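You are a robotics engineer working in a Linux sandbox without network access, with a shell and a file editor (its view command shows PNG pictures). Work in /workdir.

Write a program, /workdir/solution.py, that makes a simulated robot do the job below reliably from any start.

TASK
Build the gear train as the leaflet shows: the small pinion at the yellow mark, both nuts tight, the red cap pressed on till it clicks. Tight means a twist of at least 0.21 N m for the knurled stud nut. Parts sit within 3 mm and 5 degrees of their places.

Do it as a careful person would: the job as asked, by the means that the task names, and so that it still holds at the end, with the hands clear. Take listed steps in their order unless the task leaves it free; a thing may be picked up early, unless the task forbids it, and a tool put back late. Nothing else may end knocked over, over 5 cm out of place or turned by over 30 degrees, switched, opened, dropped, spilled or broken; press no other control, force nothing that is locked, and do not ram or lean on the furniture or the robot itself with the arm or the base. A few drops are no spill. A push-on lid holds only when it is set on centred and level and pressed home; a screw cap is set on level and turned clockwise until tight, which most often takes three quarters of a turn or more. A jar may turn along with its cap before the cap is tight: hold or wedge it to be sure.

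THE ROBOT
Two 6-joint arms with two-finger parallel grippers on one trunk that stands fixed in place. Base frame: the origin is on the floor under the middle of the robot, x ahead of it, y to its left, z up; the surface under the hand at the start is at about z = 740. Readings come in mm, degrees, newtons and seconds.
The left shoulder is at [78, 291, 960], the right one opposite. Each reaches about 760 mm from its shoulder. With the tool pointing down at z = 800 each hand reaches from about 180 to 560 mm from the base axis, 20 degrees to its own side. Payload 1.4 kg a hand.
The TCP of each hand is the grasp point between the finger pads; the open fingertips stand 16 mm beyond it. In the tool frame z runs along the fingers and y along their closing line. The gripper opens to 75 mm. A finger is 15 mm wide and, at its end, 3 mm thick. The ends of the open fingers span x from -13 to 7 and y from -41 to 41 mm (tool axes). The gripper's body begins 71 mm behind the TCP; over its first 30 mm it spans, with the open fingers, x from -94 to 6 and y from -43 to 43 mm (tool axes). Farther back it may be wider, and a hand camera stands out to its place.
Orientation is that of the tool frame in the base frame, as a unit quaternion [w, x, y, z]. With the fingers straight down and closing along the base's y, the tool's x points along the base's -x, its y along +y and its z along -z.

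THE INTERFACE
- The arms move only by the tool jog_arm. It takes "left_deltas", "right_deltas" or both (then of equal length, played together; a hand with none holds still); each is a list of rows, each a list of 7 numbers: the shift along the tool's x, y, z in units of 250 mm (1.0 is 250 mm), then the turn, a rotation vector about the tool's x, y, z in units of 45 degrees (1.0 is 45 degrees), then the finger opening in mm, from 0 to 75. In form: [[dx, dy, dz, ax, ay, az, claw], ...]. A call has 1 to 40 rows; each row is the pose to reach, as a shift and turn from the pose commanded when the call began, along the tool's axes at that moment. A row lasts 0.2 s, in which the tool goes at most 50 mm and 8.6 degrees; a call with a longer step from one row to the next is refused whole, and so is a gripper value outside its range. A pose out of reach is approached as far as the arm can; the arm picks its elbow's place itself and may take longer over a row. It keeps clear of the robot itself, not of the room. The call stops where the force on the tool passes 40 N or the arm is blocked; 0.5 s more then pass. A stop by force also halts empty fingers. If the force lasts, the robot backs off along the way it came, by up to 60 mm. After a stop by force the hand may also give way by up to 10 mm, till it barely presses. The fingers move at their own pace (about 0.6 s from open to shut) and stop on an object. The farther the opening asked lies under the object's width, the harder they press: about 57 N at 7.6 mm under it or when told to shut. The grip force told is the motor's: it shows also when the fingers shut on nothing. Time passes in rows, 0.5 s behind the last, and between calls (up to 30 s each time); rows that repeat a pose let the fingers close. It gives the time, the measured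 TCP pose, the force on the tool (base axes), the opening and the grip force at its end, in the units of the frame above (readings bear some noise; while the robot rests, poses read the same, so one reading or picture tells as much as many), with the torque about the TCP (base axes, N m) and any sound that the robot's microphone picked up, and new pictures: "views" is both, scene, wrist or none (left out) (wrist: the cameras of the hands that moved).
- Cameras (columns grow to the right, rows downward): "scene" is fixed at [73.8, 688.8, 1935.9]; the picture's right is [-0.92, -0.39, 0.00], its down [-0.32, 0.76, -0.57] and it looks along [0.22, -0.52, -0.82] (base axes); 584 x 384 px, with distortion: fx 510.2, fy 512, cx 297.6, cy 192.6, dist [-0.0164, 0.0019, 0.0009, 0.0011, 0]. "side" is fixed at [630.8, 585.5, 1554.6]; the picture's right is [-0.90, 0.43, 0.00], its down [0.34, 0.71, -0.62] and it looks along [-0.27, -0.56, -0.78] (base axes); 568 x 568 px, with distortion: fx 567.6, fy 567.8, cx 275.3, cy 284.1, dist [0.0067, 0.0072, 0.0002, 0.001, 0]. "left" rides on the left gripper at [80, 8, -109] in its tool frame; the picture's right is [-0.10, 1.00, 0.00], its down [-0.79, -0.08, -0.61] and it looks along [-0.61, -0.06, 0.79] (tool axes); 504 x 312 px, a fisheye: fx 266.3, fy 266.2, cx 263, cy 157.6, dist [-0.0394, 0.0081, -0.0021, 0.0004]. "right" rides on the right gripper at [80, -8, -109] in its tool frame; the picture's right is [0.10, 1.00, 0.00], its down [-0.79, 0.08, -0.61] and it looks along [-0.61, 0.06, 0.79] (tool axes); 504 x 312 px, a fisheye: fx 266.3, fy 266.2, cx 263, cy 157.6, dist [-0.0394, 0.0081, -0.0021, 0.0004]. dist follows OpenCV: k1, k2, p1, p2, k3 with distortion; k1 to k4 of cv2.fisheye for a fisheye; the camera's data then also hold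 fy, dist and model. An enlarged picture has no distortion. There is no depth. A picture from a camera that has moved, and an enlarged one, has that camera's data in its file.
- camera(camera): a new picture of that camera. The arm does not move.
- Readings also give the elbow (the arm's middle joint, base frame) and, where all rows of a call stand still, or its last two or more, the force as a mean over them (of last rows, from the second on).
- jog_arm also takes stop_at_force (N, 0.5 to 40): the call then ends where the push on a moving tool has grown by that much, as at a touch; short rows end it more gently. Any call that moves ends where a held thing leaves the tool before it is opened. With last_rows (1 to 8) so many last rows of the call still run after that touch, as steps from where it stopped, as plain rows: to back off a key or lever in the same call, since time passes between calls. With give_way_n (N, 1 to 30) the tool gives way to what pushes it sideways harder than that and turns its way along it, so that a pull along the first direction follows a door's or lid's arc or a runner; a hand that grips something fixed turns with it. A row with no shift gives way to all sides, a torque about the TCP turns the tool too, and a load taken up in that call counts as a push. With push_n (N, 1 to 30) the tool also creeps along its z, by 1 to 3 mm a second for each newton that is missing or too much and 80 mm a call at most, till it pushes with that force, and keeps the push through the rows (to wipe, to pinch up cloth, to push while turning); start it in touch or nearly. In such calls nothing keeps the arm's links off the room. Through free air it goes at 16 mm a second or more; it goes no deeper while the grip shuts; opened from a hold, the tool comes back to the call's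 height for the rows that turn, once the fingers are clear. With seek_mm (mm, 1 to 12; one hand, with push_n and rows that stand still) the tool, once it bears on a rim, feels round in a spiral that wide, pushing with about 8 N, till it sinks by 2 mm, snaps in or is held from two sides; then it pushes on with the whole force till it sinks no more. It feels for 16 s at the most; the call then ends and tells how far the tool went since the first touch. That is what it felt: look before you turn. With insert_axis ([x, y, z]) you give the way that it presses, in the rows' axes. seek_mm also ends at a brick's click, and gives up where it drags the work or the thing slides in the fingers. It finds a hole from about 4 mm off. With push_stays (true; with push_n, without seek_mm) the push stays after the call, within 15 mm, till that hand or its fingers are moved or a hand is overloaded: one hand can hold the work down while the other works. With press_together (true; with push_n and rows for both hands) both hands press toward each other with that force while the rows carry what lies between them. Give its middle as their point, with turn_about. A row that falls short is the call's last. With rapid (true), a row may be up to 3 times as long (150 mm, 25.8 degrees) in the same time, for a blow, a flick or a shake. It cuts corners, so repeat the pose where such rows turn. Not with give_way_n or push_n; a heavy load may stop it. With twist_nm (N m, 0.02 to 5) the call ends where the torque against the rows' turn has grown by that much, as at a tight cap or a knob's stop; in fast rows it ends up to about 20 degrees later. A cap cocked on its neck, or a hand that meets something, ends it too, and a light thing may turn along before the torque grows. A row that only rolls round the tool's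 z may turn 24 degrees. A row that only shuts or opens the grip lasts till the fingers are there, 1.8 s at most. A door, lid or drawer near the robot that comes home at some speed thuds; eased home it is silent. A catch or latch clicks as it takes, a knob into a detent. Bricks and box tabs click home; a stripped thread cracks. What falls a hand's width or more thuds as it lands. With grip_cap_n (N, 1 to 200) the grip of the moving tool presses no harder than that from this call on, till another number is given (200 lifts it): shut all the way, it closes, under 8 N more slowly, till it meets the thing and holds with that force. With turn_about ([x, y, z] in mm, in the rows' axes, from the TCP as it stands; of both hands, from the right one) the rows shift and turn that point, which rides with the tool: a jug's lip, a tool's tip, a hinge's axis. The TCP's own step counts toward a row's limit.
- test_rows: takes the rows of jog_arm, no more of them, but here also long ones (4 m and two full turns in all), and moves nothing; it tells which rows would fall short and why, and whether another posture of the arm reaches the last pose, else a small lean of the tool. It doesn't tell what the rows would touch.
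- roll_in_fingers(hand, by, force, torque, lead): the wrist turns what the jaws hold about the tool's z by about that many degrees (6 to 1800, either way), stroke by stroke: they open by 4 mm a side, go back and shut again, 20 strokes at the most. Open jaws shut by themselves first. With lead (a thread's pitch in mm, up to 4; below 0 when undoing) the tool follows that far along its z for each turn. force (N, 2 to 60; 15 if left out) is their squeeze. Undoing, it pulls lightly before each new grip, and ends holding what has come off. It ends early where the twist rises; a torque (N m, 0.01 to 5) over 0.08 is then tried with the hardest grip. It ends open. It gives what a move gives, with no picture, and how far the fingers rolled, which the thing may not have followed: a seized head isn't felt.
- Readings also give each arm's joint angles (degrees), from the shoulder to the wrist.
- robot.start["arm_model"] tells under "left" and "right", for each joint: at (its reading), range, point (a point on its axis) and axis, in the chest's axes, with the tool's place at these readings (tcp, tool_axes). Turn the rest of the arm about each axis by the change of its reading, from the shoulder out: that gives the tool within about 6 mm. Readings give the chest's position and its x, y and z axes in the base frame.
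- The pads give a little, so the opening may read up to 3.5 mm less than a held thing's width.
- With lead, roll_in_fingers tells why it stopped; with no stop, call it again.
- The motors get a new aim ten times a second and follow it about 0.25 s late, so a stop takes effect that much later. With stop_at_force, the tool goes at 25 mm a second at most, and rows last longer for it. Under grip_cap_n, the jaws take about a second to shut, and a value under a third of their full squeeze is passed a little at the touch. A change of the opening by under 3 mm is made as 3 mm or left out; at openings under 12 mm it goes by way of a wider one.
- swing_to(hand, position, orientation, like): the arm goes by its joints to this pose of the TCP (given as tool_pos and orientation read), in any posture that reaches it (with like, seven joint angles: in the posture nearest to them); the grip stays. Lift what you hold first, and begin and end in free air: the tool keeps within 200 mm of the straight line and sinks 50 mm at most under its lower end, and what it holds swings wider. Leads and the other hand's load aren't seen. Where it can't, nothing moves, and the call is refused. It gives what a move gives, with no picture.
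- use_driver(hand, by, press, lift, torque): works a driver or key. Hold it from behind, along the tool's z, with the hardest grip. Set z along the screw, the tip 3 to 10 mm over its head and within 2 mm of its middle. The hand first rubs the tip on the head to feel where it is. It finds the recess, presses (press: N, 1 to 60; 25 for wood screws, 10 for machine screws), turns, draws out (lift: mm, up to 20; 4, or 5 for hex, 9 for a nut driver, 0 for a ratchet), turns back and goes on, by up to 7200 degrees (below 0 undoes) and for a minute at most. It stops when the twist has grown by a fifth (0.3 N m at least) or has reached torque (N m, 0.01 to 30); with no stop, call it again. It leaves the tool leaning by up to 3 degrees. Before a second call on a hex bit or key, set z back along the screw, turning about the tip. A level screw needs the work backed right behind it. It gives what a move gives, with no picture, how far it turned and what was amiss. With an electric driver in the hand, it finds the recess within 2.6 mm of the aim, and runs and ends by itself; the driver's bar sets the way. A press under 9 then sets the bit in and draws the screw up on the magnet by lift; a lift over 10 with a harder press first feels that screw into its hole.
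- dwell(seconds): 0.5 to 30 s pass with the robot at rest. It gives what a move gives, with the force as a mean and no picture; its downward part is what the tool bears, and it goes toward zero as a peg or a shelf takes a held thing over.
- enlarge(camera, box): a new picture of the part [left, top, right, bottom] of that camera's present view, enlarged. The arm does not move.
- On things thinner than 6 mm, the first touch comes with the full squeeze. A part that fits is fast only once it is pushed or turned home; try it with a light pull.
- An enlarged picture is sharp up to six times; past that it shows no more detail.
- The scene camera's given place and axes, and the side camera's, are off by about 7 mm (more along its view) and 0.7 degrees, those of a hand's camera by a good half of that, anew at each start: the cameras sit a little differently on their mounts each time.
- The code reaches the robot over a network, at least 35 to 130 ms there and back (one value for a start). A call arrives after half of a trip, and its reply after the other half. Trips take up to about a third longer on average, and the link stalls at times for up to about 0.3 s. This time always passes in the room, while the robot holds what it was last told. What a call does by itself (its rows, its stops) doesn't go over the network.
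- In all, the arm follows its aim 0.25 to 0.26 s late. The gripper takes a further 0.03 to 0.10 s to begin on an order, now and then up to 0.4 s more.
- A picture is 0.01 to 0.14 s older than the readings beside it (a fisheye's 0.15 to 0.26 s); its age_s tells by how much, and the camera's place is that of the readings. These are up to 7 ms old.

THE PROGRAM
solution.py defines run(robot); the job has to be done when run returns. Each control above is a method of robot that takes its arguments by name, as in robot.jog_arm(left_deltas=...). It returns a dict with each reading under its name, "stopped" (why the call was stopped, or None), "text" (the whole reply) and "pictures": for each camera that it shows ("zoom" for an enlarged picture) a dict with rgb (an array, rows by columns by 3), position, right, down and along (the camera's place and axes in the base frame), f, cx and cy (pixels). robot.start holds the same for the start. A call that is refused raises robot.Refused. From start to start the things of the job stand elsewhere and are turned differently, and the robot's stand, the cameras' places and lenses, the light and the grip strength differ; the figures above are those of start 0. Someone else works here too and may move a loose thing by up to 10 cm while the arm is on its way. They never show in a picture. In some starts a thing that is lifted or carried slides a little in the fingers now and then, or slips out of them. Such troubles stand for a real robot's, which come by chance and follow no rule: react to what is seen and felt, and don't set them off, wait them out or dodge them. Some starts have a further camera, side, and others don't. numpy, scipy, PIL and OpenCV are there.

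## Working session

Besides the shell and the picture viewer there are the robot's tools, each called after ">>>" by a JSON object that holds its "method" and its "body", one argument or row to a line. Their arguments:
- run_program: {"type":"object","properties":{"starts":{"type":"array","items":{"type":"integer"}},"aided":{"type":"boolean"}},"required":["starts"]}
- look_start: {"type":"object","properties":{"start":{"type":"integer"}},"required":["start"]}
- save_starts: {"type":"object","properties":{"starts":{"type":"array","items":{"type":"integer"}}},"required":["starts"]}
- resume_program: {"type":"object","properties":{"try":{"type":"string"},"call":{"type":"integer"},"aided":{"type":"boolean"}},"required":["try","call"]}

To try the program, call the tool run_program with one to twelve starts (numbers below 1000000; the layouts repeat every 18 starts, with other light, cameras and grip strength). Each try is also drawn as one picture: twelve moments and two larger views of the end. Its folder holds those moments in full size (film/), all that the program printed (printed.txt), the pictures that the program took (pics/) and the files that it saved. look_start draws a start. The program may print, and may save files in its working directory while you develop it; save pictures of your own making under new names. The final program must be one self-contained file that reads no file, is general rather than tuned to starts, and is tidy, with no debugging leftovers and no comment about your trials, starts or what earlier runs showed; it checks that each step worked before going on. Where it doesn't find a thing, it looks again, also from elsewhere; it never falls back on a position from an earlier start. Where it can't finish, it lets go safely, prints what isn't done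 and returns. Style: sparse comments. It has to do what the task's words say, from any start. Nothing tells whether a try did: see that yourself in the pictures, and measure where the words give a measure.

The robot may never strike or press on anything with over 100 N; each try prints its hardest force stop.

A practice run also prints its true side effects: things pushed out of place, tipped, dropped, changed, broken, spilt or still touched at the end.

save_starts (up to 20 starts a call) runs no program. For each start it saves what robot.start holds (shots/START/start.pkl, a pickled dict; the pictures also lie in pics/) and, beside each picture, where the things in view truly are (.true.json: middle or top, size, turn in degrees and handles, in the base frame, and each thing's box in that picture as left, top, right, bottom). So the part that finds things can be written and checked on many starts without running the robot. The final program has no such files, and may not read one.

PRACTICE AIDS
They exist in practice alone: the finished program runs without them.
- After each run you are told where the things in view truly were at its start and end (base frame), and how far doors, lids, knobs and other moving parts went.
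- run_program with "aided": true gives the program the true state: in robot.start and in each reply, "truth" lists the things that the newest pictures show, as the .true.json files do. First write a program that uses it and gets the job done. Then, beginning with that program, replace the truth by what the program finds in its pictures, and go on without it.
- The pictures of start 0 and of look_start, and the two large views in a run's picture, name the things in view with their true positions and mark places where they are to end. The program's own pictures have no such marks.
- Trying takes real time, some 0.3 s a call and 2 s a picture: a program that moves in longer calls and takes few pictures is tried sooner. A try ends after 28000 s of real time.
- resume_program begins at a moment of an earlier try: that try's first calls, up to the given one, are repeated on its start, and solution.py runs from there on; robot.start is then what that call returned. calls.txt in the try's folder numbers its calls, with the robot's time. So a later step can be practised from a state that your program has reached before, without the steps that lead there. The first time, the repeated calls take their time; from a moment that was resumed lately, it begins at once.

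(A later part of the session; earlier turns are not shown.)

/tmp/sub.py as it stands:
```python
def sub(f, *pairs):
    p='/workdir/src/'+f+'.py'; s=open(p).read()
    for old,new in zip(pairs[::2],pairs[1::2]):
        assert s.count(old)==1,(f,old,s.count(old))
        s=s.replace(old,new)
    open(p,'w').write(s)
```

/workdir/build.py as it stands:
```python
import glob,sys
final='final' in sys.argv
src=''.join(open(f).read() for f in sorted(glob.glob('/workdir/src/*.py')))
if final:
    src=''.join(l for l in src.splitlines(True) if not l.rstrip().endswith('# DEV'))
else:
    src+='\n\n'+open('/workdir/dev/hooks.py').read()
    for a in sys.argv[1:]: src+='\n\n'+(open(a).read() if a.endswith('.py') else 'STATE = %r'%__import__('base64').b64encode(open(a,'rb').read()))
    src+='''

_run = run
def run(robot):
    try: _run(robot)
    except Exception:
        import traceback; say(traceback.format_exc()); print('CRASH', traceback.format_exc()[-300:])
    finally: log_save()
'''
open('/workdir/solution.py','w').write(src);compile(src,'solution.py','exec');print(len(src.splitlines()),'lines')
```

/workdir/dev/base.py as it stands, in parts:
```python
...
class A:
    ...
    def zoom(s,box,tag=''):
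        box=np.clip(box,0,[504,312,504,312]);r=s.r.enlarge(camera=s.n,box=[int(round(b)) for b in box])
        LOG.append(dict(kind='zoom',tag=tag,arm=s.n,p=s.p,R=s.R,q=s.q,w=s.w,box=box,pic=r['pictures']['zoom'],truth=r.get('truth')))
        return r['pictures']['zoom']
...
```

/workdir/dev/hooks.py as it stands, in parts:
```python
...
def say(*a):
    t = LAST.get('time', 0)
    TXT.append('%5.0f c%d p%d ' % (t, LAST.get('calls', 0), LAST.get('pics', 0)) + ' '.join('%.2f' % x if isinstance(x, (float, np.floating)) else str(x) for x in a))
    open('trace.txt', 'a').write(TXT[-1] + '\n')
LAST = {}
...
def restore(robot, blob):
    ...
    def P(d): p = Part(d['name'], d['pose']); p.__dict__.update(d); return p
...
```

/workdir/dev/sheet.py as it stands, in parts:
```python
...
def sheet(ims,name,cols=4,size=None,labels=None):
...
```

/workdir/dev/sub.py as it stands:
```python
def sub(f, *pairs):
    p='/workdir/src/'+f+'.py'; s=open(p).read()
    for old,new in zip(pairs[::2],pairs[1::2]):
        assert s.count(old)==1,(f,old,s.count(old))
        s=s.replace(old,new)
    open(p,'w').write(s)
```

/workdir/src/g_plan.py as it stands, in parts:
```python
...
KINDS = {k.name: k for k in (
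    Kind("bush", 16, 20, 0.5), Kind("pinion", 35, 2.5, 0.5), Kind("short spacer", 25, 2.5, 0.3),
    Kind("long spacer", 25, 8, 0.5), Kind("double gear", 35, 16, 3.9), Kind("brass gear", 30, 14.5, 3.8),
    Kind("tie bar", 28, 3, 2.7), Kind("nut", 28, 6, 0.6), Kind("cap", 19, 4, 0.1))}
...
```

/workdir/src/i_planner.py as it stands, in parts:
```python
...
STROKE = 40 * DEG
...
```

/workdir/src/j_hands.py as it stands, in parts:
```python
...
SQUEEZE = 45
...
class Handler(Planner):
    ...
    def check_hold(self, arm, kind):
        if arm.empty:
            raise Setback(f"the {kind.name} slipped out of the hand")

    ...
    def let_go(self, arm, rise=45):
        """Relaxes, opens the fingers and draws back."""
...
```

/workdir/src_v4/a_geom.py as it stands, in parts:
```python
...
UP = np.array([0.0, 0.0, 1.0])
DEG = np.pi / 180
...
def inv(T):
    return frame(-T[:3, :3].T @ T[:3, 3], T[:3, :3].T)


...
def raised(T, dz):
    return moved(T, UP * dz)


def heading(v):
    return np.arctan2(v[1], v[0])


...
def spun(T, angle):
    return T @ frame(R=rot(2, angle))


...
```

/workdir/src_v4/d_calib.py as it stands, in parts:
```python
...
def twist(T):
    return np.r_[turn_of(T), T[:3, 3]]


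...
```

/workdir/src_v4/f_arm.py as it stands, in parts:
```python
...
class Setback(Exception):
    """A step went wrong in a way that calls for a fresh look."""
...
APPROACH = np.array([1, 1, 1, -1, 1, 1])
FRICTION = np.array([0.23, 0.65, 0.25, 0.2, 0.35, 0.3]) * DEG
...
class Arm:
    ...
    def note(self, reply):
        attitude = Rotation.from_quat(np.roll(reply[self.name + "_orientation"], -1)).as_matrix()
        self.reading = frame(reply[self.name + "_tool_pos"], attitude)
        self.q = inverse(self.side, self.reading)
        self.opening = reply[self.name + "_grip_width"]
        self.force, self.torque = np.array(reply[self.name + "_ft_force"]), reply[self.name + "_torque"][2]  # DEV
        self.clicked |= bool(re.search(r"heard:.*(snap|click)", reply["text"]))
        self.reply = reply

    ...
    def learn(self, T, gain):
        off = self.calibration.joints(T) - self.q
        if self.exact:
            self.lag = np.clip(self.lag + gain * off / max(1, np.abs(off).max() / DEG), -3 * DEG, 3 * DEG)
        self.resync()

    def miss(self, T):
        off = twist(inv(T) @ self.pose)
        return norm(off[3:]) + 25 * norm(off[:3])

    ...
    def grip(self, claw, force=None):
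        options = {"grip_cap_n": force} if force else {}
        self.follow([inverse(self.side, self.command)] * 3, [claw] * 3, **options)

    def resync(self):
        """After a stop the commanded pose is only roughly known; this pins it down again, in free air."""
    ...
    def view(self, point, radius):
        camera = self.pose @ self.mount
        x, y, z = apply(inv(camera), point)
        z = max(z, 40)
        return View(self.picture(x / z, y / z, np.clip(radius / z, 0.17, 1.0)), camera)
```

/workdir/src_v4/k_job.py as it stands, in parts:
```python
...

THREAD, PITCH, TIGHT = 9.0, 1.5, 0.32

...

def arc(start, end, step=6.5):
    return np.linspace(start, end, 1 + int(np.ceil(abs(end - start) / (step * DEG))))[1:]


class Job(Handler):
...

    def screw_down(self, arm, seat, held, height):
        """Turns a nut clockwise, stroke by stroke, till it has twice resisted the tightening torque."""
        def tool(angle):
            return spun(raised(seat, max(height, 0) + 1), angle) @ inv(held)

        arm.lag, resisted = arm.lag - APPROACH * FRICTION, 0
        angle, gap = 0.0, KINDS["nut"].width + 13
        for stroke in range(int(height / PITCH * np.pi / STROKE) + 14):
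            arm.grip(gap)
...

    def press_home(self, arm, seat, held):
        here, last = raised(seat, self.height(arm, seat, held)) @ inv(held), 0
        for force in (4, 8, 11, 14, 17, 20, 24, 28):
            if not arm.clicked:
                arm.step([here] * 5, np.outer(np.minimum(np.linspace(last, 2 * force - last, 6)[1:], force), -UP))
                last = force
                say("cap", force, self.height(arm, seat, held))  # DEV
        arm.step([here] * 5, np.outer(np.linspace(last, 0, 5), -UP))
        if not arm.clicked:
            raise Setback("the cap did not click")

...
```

```bash
cd /workdir && cp dev/final_v2.py solution.py; grep "SPY\|heard\|Trace\|Error" runs/043*/trace.txt | sed 's/^.*SPY //' | tr '\n' ';'
```

```text
turn -39.47 0.05 26.40 -28.00;open -39.38 -0.02 41.20 -28.00;move 39.91 -0.01 41.20 -28.00;grip 40.22 0.00 26.70 -29.00;turn 9.09 -0.14 26.70 -61.00;open 9.29 -0.03 40.90 -61.00;move 39.98 -0.03 40.90 -61.00;grip 40.36 0.05 26.70 -61.00;turn 39.41 -0.04 26.70 -63.00;released -63.00;free 29 29.60 0.02;free 28 28.35 0.02;free 27 27.44 0.02;gripped 26.90 -0.02 -63.00;ramp 27.00 26.90 0.02 27.00 -63.00;ramp 26.00 26.81 0.11 27.00 ;ramp 25.00 26.20 0.17 27.00 -63.00;ramp 24.00 25.27 0.21 27.00 ;ramp 23.00 24.46 0.18 27.00 -63.00;ramp 22.00 23.53 0.17 26.70 ;ramp 21.00 22.22 0.23 26.70 -64.00;ramp 20.00 21.18 0.17 26.70 ;ramp 19.00 20.20 0.19 26.70 -65.00;ramp 18.00 19.04 0.18 26.70 ;ramp 17.00 18.23 0.18 26.70 -65.00;ramp 16.00 17.38 0.17 26.70 ;ramp 15.00 16.20 0.15 26.70 -66.00;ramp 14.00 15.28 0.18 26.70 ;ramp 13.00 14.57 0.25 26.70 -68.00;ramp 12.00 13.49 0.27 26.70 ;ramp 11.00 12.79 0.22 26.70 -69.00;ramp 10.00 11.63 0.25 26.40 ;ramp 9.00 10.52 0.21 26.70 -72.00;ramp 8.00 9.81 0.22 26.70 ;ramp 7.00 8.73 0.25 26.40 -73.00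;ramp 6.00 7.40 0.26 26.40 ;ramp 5.00 6.89 0.28 26.40 -74.00;ramp 4.00 5.78 0.35 26.40 ;ramp 3.00 4.99 0.32 26.40 -75.00;ramp 2.00 3.87 0.27 26.40 ;ramp 1.00 3.41 0.34 26.40 -76.00;ramp 0.00 1.98 0.29 26.40 ;ramp -1.00 0.73 0.25 26.40 -78.00;ramp -2.00 -0.33 0.26 26.40 ;ramp -3.00 -1.31 0.28 26.40 -80.00;ramp -4.00 -2.29 0.31 26.40 ;back -4.00 -2.53 0.23 26.40 -81.00;back -2.00 -2.53 0.05 26.40 ;back 0.00 -2.16 -0.12 26.40 -81.00;back 2.00 -0.67 -0.22 26.40 ;back 4.00 1.42 -0.24 26.40 -78.00;back 6.00 3.46 -0.20 26.40 ;back 8.00 5.36 -0.20 26.40 -74.00;back 10.00 7.53 -0.26 26.40 ;back 12.00 9.46 -0.23 26.40 -70.00;back 14.00 11.47 -0.25 26.40 ;back 16.00 13.62 -0.22 26.40 -66.00;back 18.00 15.72 -0.16 26.40 ;back 20.00 17.51 -0.19 26.40 -62.00;back 22.00 19.60 -0.19 26.40 ;back 24.00 21.72 -0.21 26.40 -58.00;back 26.00 23.84 -0.16 26.40 ;back 28.00 26.06 -0.15 26.40 -53.00;back 30.00 28.30 -0.13 26.40 ;back 32.00 30.28 -0.11 26.40 -49.00;back 34.00 32.15 -0.13 26.40 ;back 36.00 34.27 -0.09 26.40 -45.00;back 38.00 36.37 -0.05 26.40 ;back 40.00 38.60 -0.07 26.40 -41.00;back 42.00 40.59 -0.09 26.40 ;back 44.00 42.72 -0.06 26.40 -37.00;again 42.00 42.24 0.07 26.40 -37.00;again 40.00 40.48 0.04 26.40 ;again 38.00 38.72 0.08 26.40 -41.00;again 36.00 36.87 0.13 26.40 ;again 34.00 34.75 0.12 26.40 -44.00;again 32.00 32.76 0.11 26.40 ;again 30.00 30.90 0.17 26.40 -48.00;again 28.00 29.04 0.13 26.40 ;again 26.00 27.28 0.12 26.40 -52.00;again 24.00 25.64 0.19 26.40 ;again 22.00 23.51 0.25 26.40 -55.00;again 20.00 21.29 0.20 26.40 ;again 18.00 19.53 0.27 26.40 -59.00;again 16.00 17.25 0.16 26.40 ;again 14.00 15.72 0.35 26.40 -63.00;again 12.00 14.28 0.43 26.40 ;again 10.00 12.62 0.46 26.40 -65.00;again 8.00 11.06 0.49 26.40 ;again 6.00 9.36 0.51 26.40 -67.00;again 4.00 7.56 0.56 26.40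 ;again 2.00 5.39 0.55 26.40 -70.00;again 0.00 2.14 0.32 26.40 ;again -2.00 -0.34 0.27 26.40 -76.00;again -4.00 -2.29 0.27 26.40 ;
```

```bash
cd /workdir && grep -n '"nut"' src/b_shapes.py src/g_plan.py src/i_planner.py | cut -c1-220; grep -n "PAD_TIP" src/g_plan.py | head -3; sed -n 1,75p src/g_plan.py; ls runs/043_start209/pics | grep png | tail -3; cd dev; python - <<'E'
import cv2,glob
from sheet import sheet
fs=sorted(glob.glob('/workdir/runs/043_start209/pics/*zoom.png'))
L=[fs[4],fs[8],fs[14],fs[-6],fs[-4],fs[-1]]
sheet([cv2.imread(f)[:,:,::-1] for f in L],'/workdir/pics/a.png',3,size=450,labels=[f[-12:-9] for f in L])
E
```

```text
src/b_shapes.py:201:    "nut": Turned([(10, 0), (10, 6.4), (13.95, 6.9), (13.95, 17), (12.7, 18)],
src/b_shapes.py:209:KNURLED = copy(SHAPES["nut"])
src/g_plan.py:21:    Kind("tie bar", 28, 3, 2.7), Kind("nut", 28, 6, 0.6), Kind("cap", 19, 4, 0.1))}
src/i_planner.py:55:        spins = (-STROKE, STROKE) if part.name == "nut" else (0,)
22:PAD_TIP = np.array([1.5, 0, 16])
34:        return X @ frame([along, 0, kind.clear + 5.6 * abs(np.sin(tilt))] - R @ PAD_TIP, R)
50:        return frame([*spot[:2], max(spot[2], foot_of(kind.shape, X) + 8.7)] - R @ (PAD_TIP - UP * 4), R)


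# ---------------------------------------------------------------- planning

class Kind:
    """How a kind of part is held: its width there, how far above its foot the fingers end, and its weight."""

    def __init__(self, name, width, clear, weight):
        self.name, self.shape, self.width, self.clear, self.weight = name, SHAPES[name], width, clear, weight

    def span(self, T):
        """How wide the part is between the fingers of a tool at the pose T in its frame."""
        if abs(T[2, 1]) > 0.7:
            return self.shape.height
        return self.width + 30 * abs(T[0, 1]) * (self.name == "tie bar")


KINDS = {k.name: k for k in (
    Kind("bush", 16, 20, 0.5), Kind("pinion", 35, 2.5, 0.5), Kind("short spacer", 25, 2.5, 0.3),
    Kind("long spacer", 25, 8, 0.5), Kind("double gear", 35, 16, 3.9), Kind("brass gear", 30, 14.5, 3.8),
    Kind("tie bar", 28, 3, 2.7), Kind("nut", 28, 6, 0.6), Kind("cap", 19, 4, 0.1))}
PAD_TIP = np.array([1.5, 0, 16])
Plan = namedtuple("Plan", "cost arm pick gap place", defaults=[np.inf, None, None, None, None])


def cheapest(plans):
    return min(plans, key=lambda plan: plan.cost, default=Plan())


def grasps(kind, X, tilt, askew):
    """Tool poses that take a part that stands at X, in groups of like ones, each with an extra cost."""
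    def grasp(yaw, along):
        R = tool_axes(yaw * DEG, tilt)
        return X @ frame([along, 0, kind.clear + 5.6 * abs(np.sin(tilt))] - R @ PAD_TIP, R)

    if kind.name == "tie bar":
        return [(abs(along) / 8, [grasp(yaw + a, along) for a in askew]) for yaw in (0, 180) for along in (0, -26, 26)]
    return [(0, [grasp(yaw, 0) for yaw in np.arange(11.25, 361, 22.5 if kind.shape.pitch else 11.25)])]


def on_edge(name, X):
    return name == "tie bar" and abs(X[2, 1]) > 0.7


def fallen_grasps(kind, X, tilt):
    """Likewise for a part that is upside down or on its side; then it may also be taken by its ends."""
    def grasp(yaw, height):
        R = tool_axes(yaw, tilt)
        spot = apply(X, UP * height)
        return frame([*spot[:2], max(spot[2], foot_of(kind.shape, X) + 8.7)] - R @ (PAD_TIP - UP * 4), R)

    waist = (kind.clear + kind.shape.height) / 2
    if lean(X) > 165 * DEG:
        return [(0, [grasp(yaw, waist) for yaw in np.arange(0, 360, 15) * DEG])]
    across = [(0, [grasp(heading(X[:, 2]) + yaw, waist)]) for yaw in (0, np.pi)]
    by_ends = [(2, [grasp(heading(X[:, 2]) + yaw, kind.shape.height / 2) for yaw in (-np.pi / 2, np.pi / 2)])]
    return across * int(not on_edge(kind.name, X)) + by_ends * int(abs(X[2, 2]) < 0.25 and 0 <= tilt < 35 * DEG)


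def backed(T, distance):
    """T drawn back upward, within the plane of the finger pads."""
    return moved(T, unit(UP - T[2, 1] * T[:3, 1]) * distance)


def hand_points(side, opening):
    """Points on the skin of fingers, gripper body and camera, in the tool frame."""
    points = []
    for z, x, thick in ((16, -5, 3), (4, -15, 5), (-11, -25, 8), (-25, -35, 13), (-45, -55, 22), (-62, -75, 26)):
        points += [(a, s * (opening / 2 + t), z)
                   for a in np.linspace(7, x, 2 if z > 0 else 4) for t in (0, thick) for s in (-1, 1)]
    points += [(x, y, z) for x in np.linspace(-94, 8, 6) for y in np.linspace(-50, 50, 7) for z in (-71, -105)]
    points += [(80 + x, 8 * side + y, -109 + z) for x in (-16, 0, 18) for y in (-15, 0, 15) for z in (-18, 14)]
    points += [(x, y, -112) for x in (20, 35, 50) for y in (-12, 12)]
    return np.array(points, float)

597_zoom.png
600_zoom.png
603_zoom.png
```

View /workdir/pics/a.png

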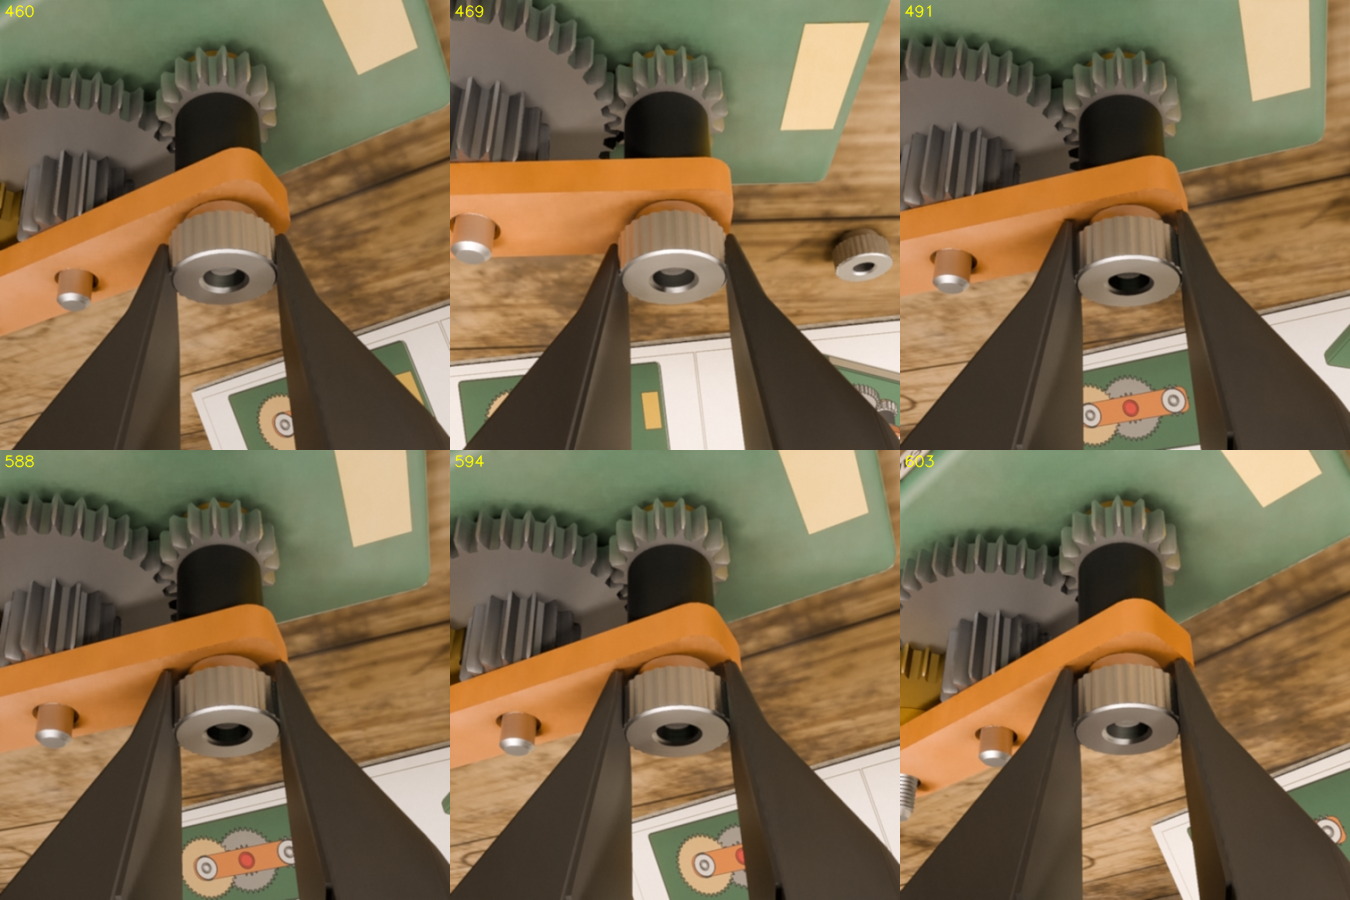

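```bash
cd /workdir && cp -r src src_v5 && cd dev && python - <<'E'
from sub import sub
s=open('/workdir/src/k_job.py').read()
a=s.index('    def screw_down(');b=s.index('    def press_home(')
new='''    def regrip(self, arm, tool, angle, force):
        """Opens the fingers, turns them back round a nut and shuts them; gives the torque that was read while free."""
        arm.grip(KINDS["nut"].width + 13)
        arm.resync()
        for start, allowed in zip([angle] + [STROKE - 15 * DEG] * 3, (2.5, 3, 4, 6)):
            arm.step([tool(a) for a in np.r_[arc(angle, start), arc(start, STROKE), STROKE, STROKE]])
            angle, free = STROKE, arm.torque
            arm.learn(tool(STROKE), 0.7)
            say("   return", twist(inv(tool(STROKE)) @ arm.pose)[3:], arm.miss(tool(STROKE)))  # DEV
            if arm.miss(tool(STROKE)) < allowed:
                arm.grip(0, force)
                self.check_hold(arm, KINDS["nut"])
                return free
        raise Setback("the hand does not settle round the nut")

    def resists(self, arm, poses, limit, pushes=None):
        """Goes through poses till the torque has grown by a limit; tells whether it did."""
        try:
            arm.step(poses, pushes, twist_nm=limit)
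        except Setback:
            if "torque grew" not in str(arm.reply["stopped"]):
                raise
            return True
        return False

    def screw_down(self, arm, seat, held, height):
        """Runs a nut down till it resists, then tightens it slowly till it also holds against a twist backward."""
        def tool(angle):
            return spun(raised(seat, max(height, 0) + 1), angle) @ inv(held)

        arm.lag = arm.lag - APPROACH * FRICTION
        angle, snug, stalls = 0.0, False, 0
        for _ in range(int(height / PITCH * np.pi / STROKE) + 16):
            force, end, step, limit = (60, 10 * DEG, 2, 0.6) if snug else (SQUEEZE, -STROKE, 6.5, 0.32)
            free = self.regrip(arm, tool, angle, force)
            way = np.r_[arc(STROKE, end, step), end, end]
            push = 3 * (height > THREAD - 1.5) * np.r_[np.ones(len(way) - 2), 0.4, 0]
            stopped = self.resists(arm, [tool(a) for a in way], limit, np.outer(push, -UP))
            angle, holds = heading((inv(seat) @ arm.pose @ held)[:, 0]), 0.0
            height -= PITCH * (STROKE - angle) / (2 * np.pi)
            say("   stroke", snug, stopped, height, angle / DEG, arm.torque, free, arm.force, arm.opening)  # DEV
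            if snug:
                stalls += stopped or arm.torque - free > 0.45
                arm.step([tool(angle + a * DEG) for a in (0, 3, 6, 8, 8)])
                arm.step([tool(angle + 8 * DEG)])
                holds = free - arm.torque
                say("   holds", holds, stalls)  # DEV
                arm.step([tool(angle + a * DEG) for a in (5, 2, 0, -2, -3, -3)])
                if holds > TIGHT or stalls == 4:
                    print(f"A nut holds {holds:.2f} N m against undoing.")
                    return
            snug = stopped or holds > 0.1
        raise Setback("the nut does not get tight")

'''
s=s[:a]+new+s[b:]
s=s.replace('THREAD, PITCH, TIGHT = 9.0, 1.5, 0.32','THREAD, PITCH, TIGHT = 9.0, 1.5, 0.3')
open('/workdir/src/k_job.py','w').write(s)
sub('f_arm','''        self.opening = reply[self.name + "_grip_width"]
        self.force, self.torque = np.array(reply[self.name + "_ft_force"]), reply[self.name + "_torque"][2]  # DEV
''','''        self.opening, self.torque = reply[self.name + "_grip_width"], reply[self.name + "_torque"][2]
        self.force = np.array(reply[self.name + "_ft_force"])  # DEV
''')
E
cat > x15.py <<'E'
def run(robot):
    b, m = restore(robot, STATE); arm, seat, held, plate = m['arm'], m['seat'], m['held'], m['plate']
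    S = plate @ seat; arm.holding = 28
    ang = lambda: heading((inv(S) @ arm.pose @ held)[:, 0]) / DEG
    def nut():
        arm.view(S[:3, 3], 60)
        T = [t for t in LAST['truth'] if 'nut' in t['name'] and t['centre'][2] > 800]
        return min(T, key=lambda t: abs(t['centre'][1] - S[1, 3]))['yaw'] if T else None
    follow, n = arm.follow, [0]
    def spy(path, claws=None, **o):
        n[0] += 'twist_nm' in o
        try: follow(path, claws, **o)
        finally:
            if n[0] >= 27 and not claws: say('SPY', 'turn' if 'twist_nm' in o else 'move', ang(), arm.torque, arm.opening, nut())
    arm.follow = spy
    b.screw_down(arm, S, held, THREAD)
    say('SPY DONE')
    tool = lambda a: spun(raised(S, 1), a) @ inv(held)
    for k in range(2):
        free = b.regrip(arm, tool, ang() * DEG, 60)
        b.resists(arm, [tool(a) for a in np.r_[arc(STROKE, 5 * DEG, 2), 5 * DEG, 5 * DEG]], 0.9)
        a0 = ang() * DEG
        arm.step([tool(a0 + a * DEG) for a in (0, 3, 6, 8, 10, 10, 10)])
    arm.follow = follow
    b.let_go(arm)
E
cd .. && python build.py dev/x15.py runs/042_start209/state_289.pkl
```

```text
2227 lines
```

>>> {"method": "resume_program", "body": {
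  "try": "042_start209",
  "call": 289,
  "aided": true
}}

```text
start 209: the program ran to its end; ended at 953 s after 161 calls; force stops 0; side effects: none; picture: runs/044_start209/film.png
truly, at the start (base frame, mm): bronze gear bush middle [402.0, 371.0, 761.0], turned 69.0 degrees; bronze gear bush middle [365.0, 64.0, 761.0], turned 50.0 degrees; bronze gear bush middle [383.0, 297.0, 761.0], turned -13.0 degrees; small pinion middle [476.0, 156.0, 746.0], turned 83.0 degrees; short spacer middle [489.0, 331.0, 746.0], turned 17.0 degrees; long spacer middle [608.0, 244.0, 752.0], turned 102.0 degrees; double gear middle [391.0, -122.0, 758.0], turned 4.0 degrees; brass gear middle [459.0, -400.0, 752.0], turned -104.0 degrees; orange tie bar middle [624.0, -189.0, 745.0], turned -76.0 degrees; knurled stud nut middle [566.0, 107.0, 749.0], turned -32.0 degrees; knurled stud nut middle [627.0, 102.0, 749.0], turned -177.0 degrees; red dust cap middle [468.0, -319.0, 748.0], turned -174.0 degrees; green gear quadrant middle [505.0, -50.0, 784.0], turned -90.0 degrees
truly, at the end (base frame, mm): bronze gear bush middle [505.0, 2.0, 783.0], turned -44.0 degrees; small pinion middle [505.0, 2.0, 772.0], turned 52.0 degrees; long spacer middle [505.0, 2.0, 790.0], turned 80.0 degrees; double gear middle [504.0, -50.0, 784.0], turned 21.0 degrees; brass gear middle [506.0, -102.0, 791.0], turned -42.0 degrees; orange tie bar middle [505.0, -50.0, 809.0], turned -90.0 degrees; knurled stud nut middle [505.0, 2.0, 823.0], turned -66.0 degrees; knurled stud nut middle [627.0, 102.0, 749.0], turned -177.0 degrees; red dust cap middle [468.0, -319.0, 748.0], turned -174.0 degrees; green gear quadrant middle [505.0, -50.0, 784.0], turned -90.0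 degrees; leaflet middle [835.0, 36.0, 873.0], turned -80.0 degrees
A nut holds 0.31 N m against undoing.
```

```bash
cd /workdir && python build.py final; grep "SPY\|heard\|Trace\|Error\|holds\|stroke\|reply" runs/044*/trace.txt | tail -42 | cut -c1-170
```

```text
2096 lines
  745 c342 p113    stroke False False 4.71 -39.20 0.02 -0.02 [-2.8  1.2  0.3] 26.40
  755 c346 p113    stroke False False 4.38 -39.34 0.06 -0.04 [-2.5  1.2 -0.6] 26.70
  765 c350 p113    stroke False False 4.05 -38.84 0.08 -0.03 [-1.3 -0.4 -1. ] 26.70
  775 c354 p113    stroke False False 3.72 -39.27 0.05 0.01 [-3.7  1.1  1.2] 26.40
  786 c358 p113    stroke False False 3.39 -39.26 0.07 0.00 [-4.1  1.9  0.2] 27.00
  796 c362 p113    stroke False False 3.06 -39.26 0.04 -0.04 [-2.9  0.8  0.7] 26.40
  806 c366 p113    stroke False False 2.73 -39.19 0.07 -0.01 [-1.9  0.2  0.4] 26.40
  816 c370 p113    stroke False False 2.40 -39.00 0.06 -0.01 [-1.7  1.9  0.6] 27.00
  826 c374 p113    stroke False False 2.07 -38.83 -0.02 -0.03 [-3.4  1.2  0.4] 26.40
  836 c378 p113    stroke False False 1.74 -39.13 0.07 -0.01 [-3.1  1.1  1.4] 26.70
  847 c382 p113    stroke False False 1.41 -39.17 0.02 -0.05 [-3.7  1.   0.2] 26.70
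  857 c386 p113    stroke False False 1.08 -39.54 0.06 -0.08 [-0.9  0.3  0.2] 26.40
  867 c390 p113    stroke False False 0.75 -39.25 0.04 -0.05 [-2.4  0.8  0.3] 26.70
  877 c394 p113    stroke False False 0.42 -39.03 0.04 -0.02 [-2.4  0.9 -0.5] 26.70
  887 c399 p114 SPY turn -38.95 0.02 26.40 -28.00
  887 c399 p114    stroke False False 0.09 -38.95 0.02 -0.04 [-2.5  0.6 -0.2] 26.40
  892 c402 p115 SPY move 40.05 -0.06 41.50 -28.00
  896 c404 p115   reply left stopped in row 7 (left hand): the torque grew by the amount asked; the commanded pose is now the measured one ['stopped in row 7 (left hand):
  896 c405 p116 SPY turn 8.08 -0.08 26.70 -61.00
  896 c405 p116    stroke False True -0.04 8.08 -0.08 -0.06 [0.2 0.  0.5] 26.70
  900 c409 p117 SPY move 39.84 -0.06 40.90 -61.00
  907 c412 p118 SPY turn 12.60 0.28 26.00 -68.00
  907 c412 p118    stroke True False -0.15 12.60 0.28 -0.06 [ 1.8 -1.7  2.5] 26.00
  909 c414 p119 SPY move 18.27 -0.45 26.00 -63.00
  910 c416 p120 SPY move 18.62 -0.30 26.00 -62.00
  910 c416 p120    holds 0.24 0
  912 c418 p121 SPY move 13.66 0.49 26.00 -65.00
  915 c421 p122 SPY move 39.83 -0.04 40.90 -65.00
  918 c423 p122   reply left stopped in row 5 (left hand): the torque grew by the amount asked; the commanded pose is now the measured one ['stopped in row 5 (left hand):
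  918 c424 p123 SPY turn 37.13 0.01 26.40 -68.00
  918 c424 p123    stroke True True -0.17 37.13 0.01 -0.04 [-1.5  1.   0.8] 26.40
  920 c426 p124 SPY move 42.81 -0.35 26.00 -67.00
  921 c428 p125 SPY move 42.92 -0.35 26.00 -67.00
  921 c428 p125    holds 0.31 1
  922 c430 p126 SPY move 38.64 0.58 26.40 -68.00
  922 c430 p126 SPY DONE
  926 c434 p127 SPY move 39.77 -0.05 41.20 -68.00
  934 c437 p128 SPY turn 8.70 0.41 26.00 -71.00
  936 c439 p129 SPY move 16.48 -0.40 26.00 -65.00
  939 c442 p130 SPY move 40.45 -0.02 40.90 -65.00
  946 c445 p131 SPY turn 8.29 0.40 26.00 -71.00
  948 c447 p132 SPY move 15.80 -0.44 26.00 -66.00
```

```bash
cd /workdir/dev && python - <<'E'
s=open('/workdir/src/k_job.py').read()
a=s.index('    def screw_down(');b=s.index('    def press_home(')
new='''    def tighten(self, arm, tool):
        """Turns a gripped nut on, so slowly that the fingers keep their hold; gives the torque felt toward the end."""
        felt = []
        for way in np.split(np.linspace(STROKE, STROKE - 55 * DEG, 180), 6):
            if self.resists(arm, [tool(a) for a in way], 0.8):
                return 0.8
            felt.append(arm.torque)
        say("   felt", np.array(felt))  # DEV
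        return np.mean(felt[-2:])

    def screw_down(self, arm, seat, held, height):
        """Runs a nut down clockwise, stroke by stroke, till it resists, and then tightens it."""
        def tool(angle):
            return spun(raised(seat, max(height, 0) + 1), angle) @ inv(held)

        arm.lag = arm.lag - APPROACH * FRICTION
        angle, snug = 0.0, False
        for _ in range(int(height / PITCH * np.pi / STROKE) + 14):
            free = self.regrip(arm, tool, angle, 60 if snug else SQUEEZE)
            if snug:
                torque = self.tighten(arm, tool) - abs(free)
                if torque > TIGHT:
                    print(f"A nut is tightened with {torque:.2f} N m.")
                    return
                snug = torque > TIGHT / 3
            else:
                way = np.r_[arc(STROKE, -STROKE), -STROKE, -STROKE]
                push = 3 * (height > THREAD - 1.5) * np.r_[np.ones(len(way) - 2), 0.4, 0]
                snug = self.resists(arm, [tool(a) for a in way], SNUG, np.outer(push, -UP))
            angle = heading((inv(seat) @ arm.pose @ held)[:, 0])
            height -= PITCH * (STROKE - angle) / (2 * np.pi)
            say("   stroke", snug, height, angle / DEG, arm.torque, free, arm.force, arm.opening)  # DEV
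        raise Setback("the nut does not get tight")

'''
s=s[:a]+new+s[b:]
s=s.replace('THREAD, PITCH, TIGHT = 9.0, 1.5, 0.3','THREAD, PITCH, SNUG, TIGHT = 9.0, 1.5, 0.32, 0.28')
s=s.replace('''def arc(start, end, step=6.5):
    return np.linspace(start, end, 1 + int(np.ceil(abs(end - start) / (step * DEG))))[1:]''','''def arc(start, end):
    return np.linspace(start, end, 1 + int(np.ceil(abs(end - start) / (6.5 * DEG))))[1:]''')
open('/workdir/src/k_job.py','w').write(s)
t=open('x15.py').read()
a=t.index('    for k in range(2):');b=t.index('    arm.follow = follow\n    b.let_go')
t=t[:a]+'''    a0 = ang()
    for k in (6, 9): arm.step([tool((a0 + a) * DEG) for a in (k - 4, k - 2, k, k, k)])
    b.regrip(arm, tool, ang() * DEG, 60)
    for way in np.split(np.linspace(STROKE, STROKE - 36 * DEG, 90), 3): arm.step([tool(a) for a in way])
'''+t[b:]
open('x15.py','w').write(t)
E
cd .. && grep -n "arc(" src/*.py | cut -c1-140; python build.py dev/x15.py runs/042_start209/state_289.pkl
```

```text
src/k_job.py:12:def arc(start, end):
src/k_job.py:24:            arm.step([tool(a) for a in np.r_[arc(angle, start), arc(start, STROKE), STROKE, STROKE]])
src/k_job.py:70:                way = np.r_[arc(STROKE, -STROKE), -STROKE, -STROKE]
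2231 lines
```

>>> {"method": "resume_program", "body": {
  "try": "042_start209",
  "call": 289,
  "aided": true
}}

```text
start 209: the program ran to its end; ended at 976 s after 150 calls; force stops 0; side effects: none; picture: runs/045_start209/film.png
truly, at the start (base frame, mm): bronze gear bush middle [402.0, 371.0, 761.0], turned 69.0 degrees; bronze gear bush middle [365.0, 64.0, 761.0], turned 50.0 degrees; bronze gear bush middle [383.0, 297.0, 761.0], turned -13.0 degrees; small pinion middle [476.0, 156.0, 746.0], turned 83.0 degrees; short spacer middle [489.0, 331.0, 746.0], turned 17.0 degrees; long spacer middle [608.0, 244.0, 752.0], turned 102.0 degrees; double gear middle [391.0, -122.0, 758.0], turned 4.0 degrees; brass gear middle [459.0, -400.0, 752.0], turned -104.0 degrees; orange tie bar middle [624.0, -189.0, 745.0], turned -76.0 degrees; knurled stud nut middle [566.0, 107.0, 749.0], turned -32.0 degrees; knurled stud nut middle [627.0, 102.0, 749.0], turned -177.0 degrees; red dust cap middle [468.0, -319.0, 748.0], turned -174.0 degrees; green gear quadrant middle [505.0, -50.0, 784.0], turned -90.0 degrees
truly, at the end (base frame, mm): bronze gear bush middle [505.0, 2.0, 783.0], turned -45.0 degrees; small pinion middle [505.0, 2.0, 772.0], turned 51.0 degrees; long spacer middle [506.0, 2.0, 790.0], turned 80.0 degrees; double gear middle [504.0, -50.0, 784.0], turned 21.0 degrees; brass gear middle [506.0, -102.0, 791.0], turned -42.0 degrees; orange tie bar middle [505.0, -50.0, 809.0], turned -91.0 degrees; knurled stud nut middle [505.0, 2.0, 823.0], turned -75.0 degrees; knurled stud nut middle [627.0, 102.0, 749.0], turned -177.0 degrees; red dust cap middle [468.0, -319.0, 748.0], turned -174.0 degrees; green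 gear quadrant middle [505.0, -50.0, 784.0], turned -90.0 degrees; leaflet middle [835.0, 36.0, 873.0], turned -80.0 degrees
A nut is tightened with 0.51 N m.
```

```bash
cd /workdir && python build.py final; grep "SPY\|heard\|Trace\|Error\|felt\|stroke\|reply" runs/045*/trace.txt | tail -30 | cut -c1-170
```

```text
2101 lines
  796 c362 p113    stroke False 3.07 -38.83 0.03 -0.03 [-2.4  0.9  0.1] 26.40
  806 c366 p113    stroke False 2.74 -39.40 0.01 0.00 [-2.8  2.   0.3] 26.70
  816 c370 p113    stroke False 2.41 -39.10 0.05 -0.04 [-2.7  1.8 -0.6] 26.70
  826 c374 p113    stroke False 2.07 -39.44 0.02 -0.06 [-3.8  1.  -1. ] 26.40
  836 c378 p113    stroke False 1.75 -39.04 0.08 -0.02 [-4.2  1.5 -0.6] 26.70
  847 c382 p113    stroke False 1.42 -38.74 0.05 -0.01 [-2.   1.4 -0.3] 26.70
  857 c386 p113    stroke False 1.09 -39.47 0.07 -0.04 [-4.7  1.7  0.5] 26.40
  868 c390 p113    stroke False 0.76 -39.10 0.06 -0.03 [-3.3  0.3  0.2] 26.70
  878 c394 p113    stroke False 0.43 -39.01 -0.01 -0.05 [-2.1  0.6 -0.2] 26.70
  888 c399 p114 SPY turn -39.05 0.04 26.40 -26.00
  888 c399 p114    stroke False 0.10 -39.05 0.04 -0.02 [-3.6  2.3  0. ] 26.40
  893 c402 p115 SPY move 40.23 -0.01 41.20 -26.00
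  897 c404 p115   reply left stopped in row 7 (left hand): the torque grew by the amount asked; the commanded pose is now the measured one ['stopped in row 7 (left hand):
  897 c405 p116 SPY turn 5.88 -0.10 27.00 -60.00
  897 c405 p116    stroke True -0.04 5.88 -0.10 -0.01 [-1.5  0.1 -0.1] 27.00
  901 c409 p117 SPY move 39.97 -0.06 40.90 -60.00
  909 c412 p118 SPY turn 34.80 0.48 26.70 -65.00
  916 c414 p119 SPY turn 25.83 0.48 26.70 -68.00
  922 c416 p120 SPY turn 14.96 0.20 26.40 -69.00
  930 c418 p121 SPY turn 7.76 0.57 26.00 -70.00
  937 c420 p122 SPY turn -1.13 0.75 26.40 -72.00
  943 c422 p123 SPY turn -11.75 0.40 26.70 -73.00
  943 c422 p123    felt [0.48 0.48 0.2  0.57 0.75 0.4 ]
  943 c422 p123 SPY DONE
  945 c424 p124 SPY move -8.45 -0.43 26.70 -73.00
  947 c426 p125 SPY move -4.90 -0.31 26.70 -73.00
  950 c429 p126 SPY move 39.98 -0.03 40.60 -73.00
  958 c432 p127 SPY move 33.02 0.63 26.40 -74.00
  965 c434 p128 SPY move 20.27 0.53 26.70 -75.00
  972 c436 p129 SPY move 6.26 0.28 26.40 -76.00
```

```bash
cd /workdir/dev && python - <<'E'
s=open('/workdir/src/k_job.py').read()
a=s.index('    def tighten(');b=s.index('    def screw_down(')
new='''    def tighten(self, arm, tool):
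        """Turns a gripped nut on slowly till it has resisted firmly three times; gives the least of those torques."""
        felt = [0.0, 0.0]
        for way in np.split(np.linspace(STROKE, STROKE - 55 * DEG, 180), 6):
            if self.resists(arm, [tool(a) for a in way], UTMOST):
                return UTMOST
            felt = sorted(felt + [arm.torque])
            if felt[-3] > FIRM:
                break
        return felt[-3]

'''
s=s[:a]+new+s[b:]
s=s.replace('THREAD, PITCH, SNUG, TIGHT = 9.0, 1.5, 0.32, 0.28','THREAD, PITCH = 9.0, 1.5\nTIGHT, SNUG, FIRM, UTMOST = 0.28, 0.32, 0.45, 0.7  # N m')
s=s.replace('A nut is tightened with {torque:.2f} N m.','A nut resists {torque:.2f} N m.')
open('/workdir/src/k_job.py','w').write(s)
E
cd .. && python build.py final && awk 'length>120' solution.py; grep -n "DEV\|say(\|log_\|checkpoint\|scene_of" solution.py; cp solution.py dev/final_v3.py; diff dev/final_v2.py solution.py; python - <<'E'
import numpy as np, types
ns={};exec(open('/workdir/solution.py').read(),ns)
class A:
    lag=np.zeros(6);torque=0.0;pose=np.eye(4);n=0;reply={'stopped':None};empty=False
    def grip(s,*a): s.torque=-0.03
    def resync(s): pass
    def learn(s,*a): pass
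    def miss(s,T): return 1
    def step(s,P,pushes=None,twist_nm=None):
        assert len(P)<=40 and (pushes is None or len(pushes)==len(P))
        s.pose=P[-1]
        if twist_nm==ns['SNUG']:
            s.n+=1
            if s.n==28: s.reply={'stopped':'the torque grew'};raise ns['Setback']('x')
        elif twist_nm: s.torque=0.5
J=ns['Job'].__new__(ns['Job']);a=A();J.screw_down(a,np.eye(4),np.eye(4),9.0);print(a.n)
E
```

```text
2104 lines
899c899
<         self.opening = reply[self.name + "_grip_width"]
---
>         self.opening, self.torque = reply[self.name + "_grip_width"], reply[self.name + "_torque"][2]
1874c1874,1875
< THREAD, PITCH, TIGHT = 9.0, 1.5, 0.32
---
> THREAD, PITCH = 9.0, 1.5
> TIGHT, SNUG, FIRM, UTMOST = 0.28, 0.32, 0.45, 0.7  # N m
1881,1882c1882,1883
< def arc(start, end, step=6.5):
<     return np.linspace(start, end, 1 + int(np.ceil(abs(end - start) / (step * DEG))))[1:]
---
> def arc(start, end):
>     return np.linspace(start, end, 1 + int(np.ceil(abs(end - start) / (6.5 * DEG))))[1:]
1887a1889,1923
>     def regrip(self, arm, tool, angle, force):
>         """Opens the fingers, turns them back round a nut and shuts them; gives the torque that was read while free."""
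>         arm.grip(KINDS["nut"].width + 13)
>         arm.resync()
>         for start, allowed in zip([angle] + [STROKE - 15 * DEG] * 3, (2.5, 3, 4, 6)):
>             arm.step([tool(a) for a in np.r_[arc(angle, start), arc(start, STROKE), STROKE, STROKE]])
>             angle, free = STROKE, arm.torque
>             arm.learn(tool(STROKE), 0.7)
>             if arm.miss(tool(STROKE)) < allowed:
>                 arm.grip(0, force)
>                 self.check_hold(arm, KINDS["nut"])
>                 return free
>         raise Setback("the hand does not settle round the nut")
> 
>     def resists(self, arm, poses, limit, pushes=None):
>         """Goes through poses till the torque has grown by a limit; tells whether it did."""
>         try:
>             arm.step(poses, pushes, twist_nm=limit)
>         except Setback:
>             if "torque grew" not in str(arm.reply["stopped"]):
>                 raise
>             return True
>         return False
> 
>     def tighten(self, arm, tool):
>         """Turns a gripped nut on slowly till it has resisted firmly three times; gives the least of those torques."""
>         felt = [0.0, 0.0]
>         for way in np.split(np.linspace(STROKE, STROKE - 55 * DEG, 180), 6):
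>             if self.resists(arm, [tool(a) for a in way], UTMOST):
>                 return UTMOST
>             felt = sorted(felt + [arm.torque])
>             if felt[-3] > FIRM:
>                 break
>         return felt[-3]
> 
1889c1925
<         """Turns a nut clockwise, stroke by stroke, till it has twice resisted the tightening torque."""
---
>         """Runs a nut down clockwise, stroke by stroke, till it resists, and then tightens it."""
1893,1904c1929,1938
<         arm.lag, resisted = arm.lag - APPROACH * FRICTION, 0
<         angle, gap = 0.0, KINDS["nut"].width + 13
<         for stroke in range(int(height / PITCH * np.pi / STROKE) + 14):
<             arm.grip(gap)
<             arm.resync()
<             for start, allowed in zip([angle] + [STROKE - 15 * DEG] * 3, (2.5, 3, 4, 6)):
<                 way = np.r_[arc(angle, start), arc(start, STROKE), STROKE, STROKE]
<                 arm.step([tool(a) for a in way])
<                 angle = STROKE
<                 arm.learn(tool(STROKE), 0.7)
<                 if arm.miss(tool(STROKE)) < allowed:
<                     break
---
>         arm.lag = arm.lag - APPROACH * FRICTION
>         angle, snug = 0.0, False
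>         for _ in range(int(height / PITCH * np.pi / STROKE) + 14):
>             free = self.regrip(arm, tool, angle, 60 if snug else SQUEEZE)
>             if snug:
>                 torque = self.tighten(arm, tool) - abs(free)
>                 if torque > TIGHT:
>                     print(f"A nut resists {torque:.2f} N m.")
>                     return
>                 snug = torque > TIGHT / 3
1906,1919c1940,1943
<                 raise Setback("the hand does not settle round the nut")
<             arm.grip(0, SQUEEZE)
<             self.check_hold(arm, KINDS["nut"])
<             way = np.r_[arc(STROKE, -STROKE, 2 if resisted else 6.5), -STROKE, -STROKE]
<             push = 3 * (height > THREAD - 1.5) * np.r_[np.ones(len(way) - 2), 0.4, 0]
<             try:
<                 arm.step([tool(a) for a in way], np.outer(push, -UP), twist_nm=TIGHT)
<                 resisted = 0
<             except Setback:
<                 if "torque grew" not in str(arm.reply["stopped"]):
<                     raise
<                 resisted += 1
<             off = inv(seat) @ arm.pose @ held
<             angle = heading(off[:, 0])
---
>                 way = np.r_[arc(STROKE, -STROKE), -STROKE, -STROKE]
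>                 push = 3 * (height > THREAD - 1.5) * np.r_[np.ones(len(way) - 2), 0.4, 0]
>                 snug = self.resists(arm, [tool(a) for a in way], SNUG, np.outer(push, -UP))
>             angle = heading((inv(seat) @ arm.pose @ held)[:, 0])
1921,1922d1944
<             if resisted == 2:
<                 return
A nut resists 0.47 N m.
28
```

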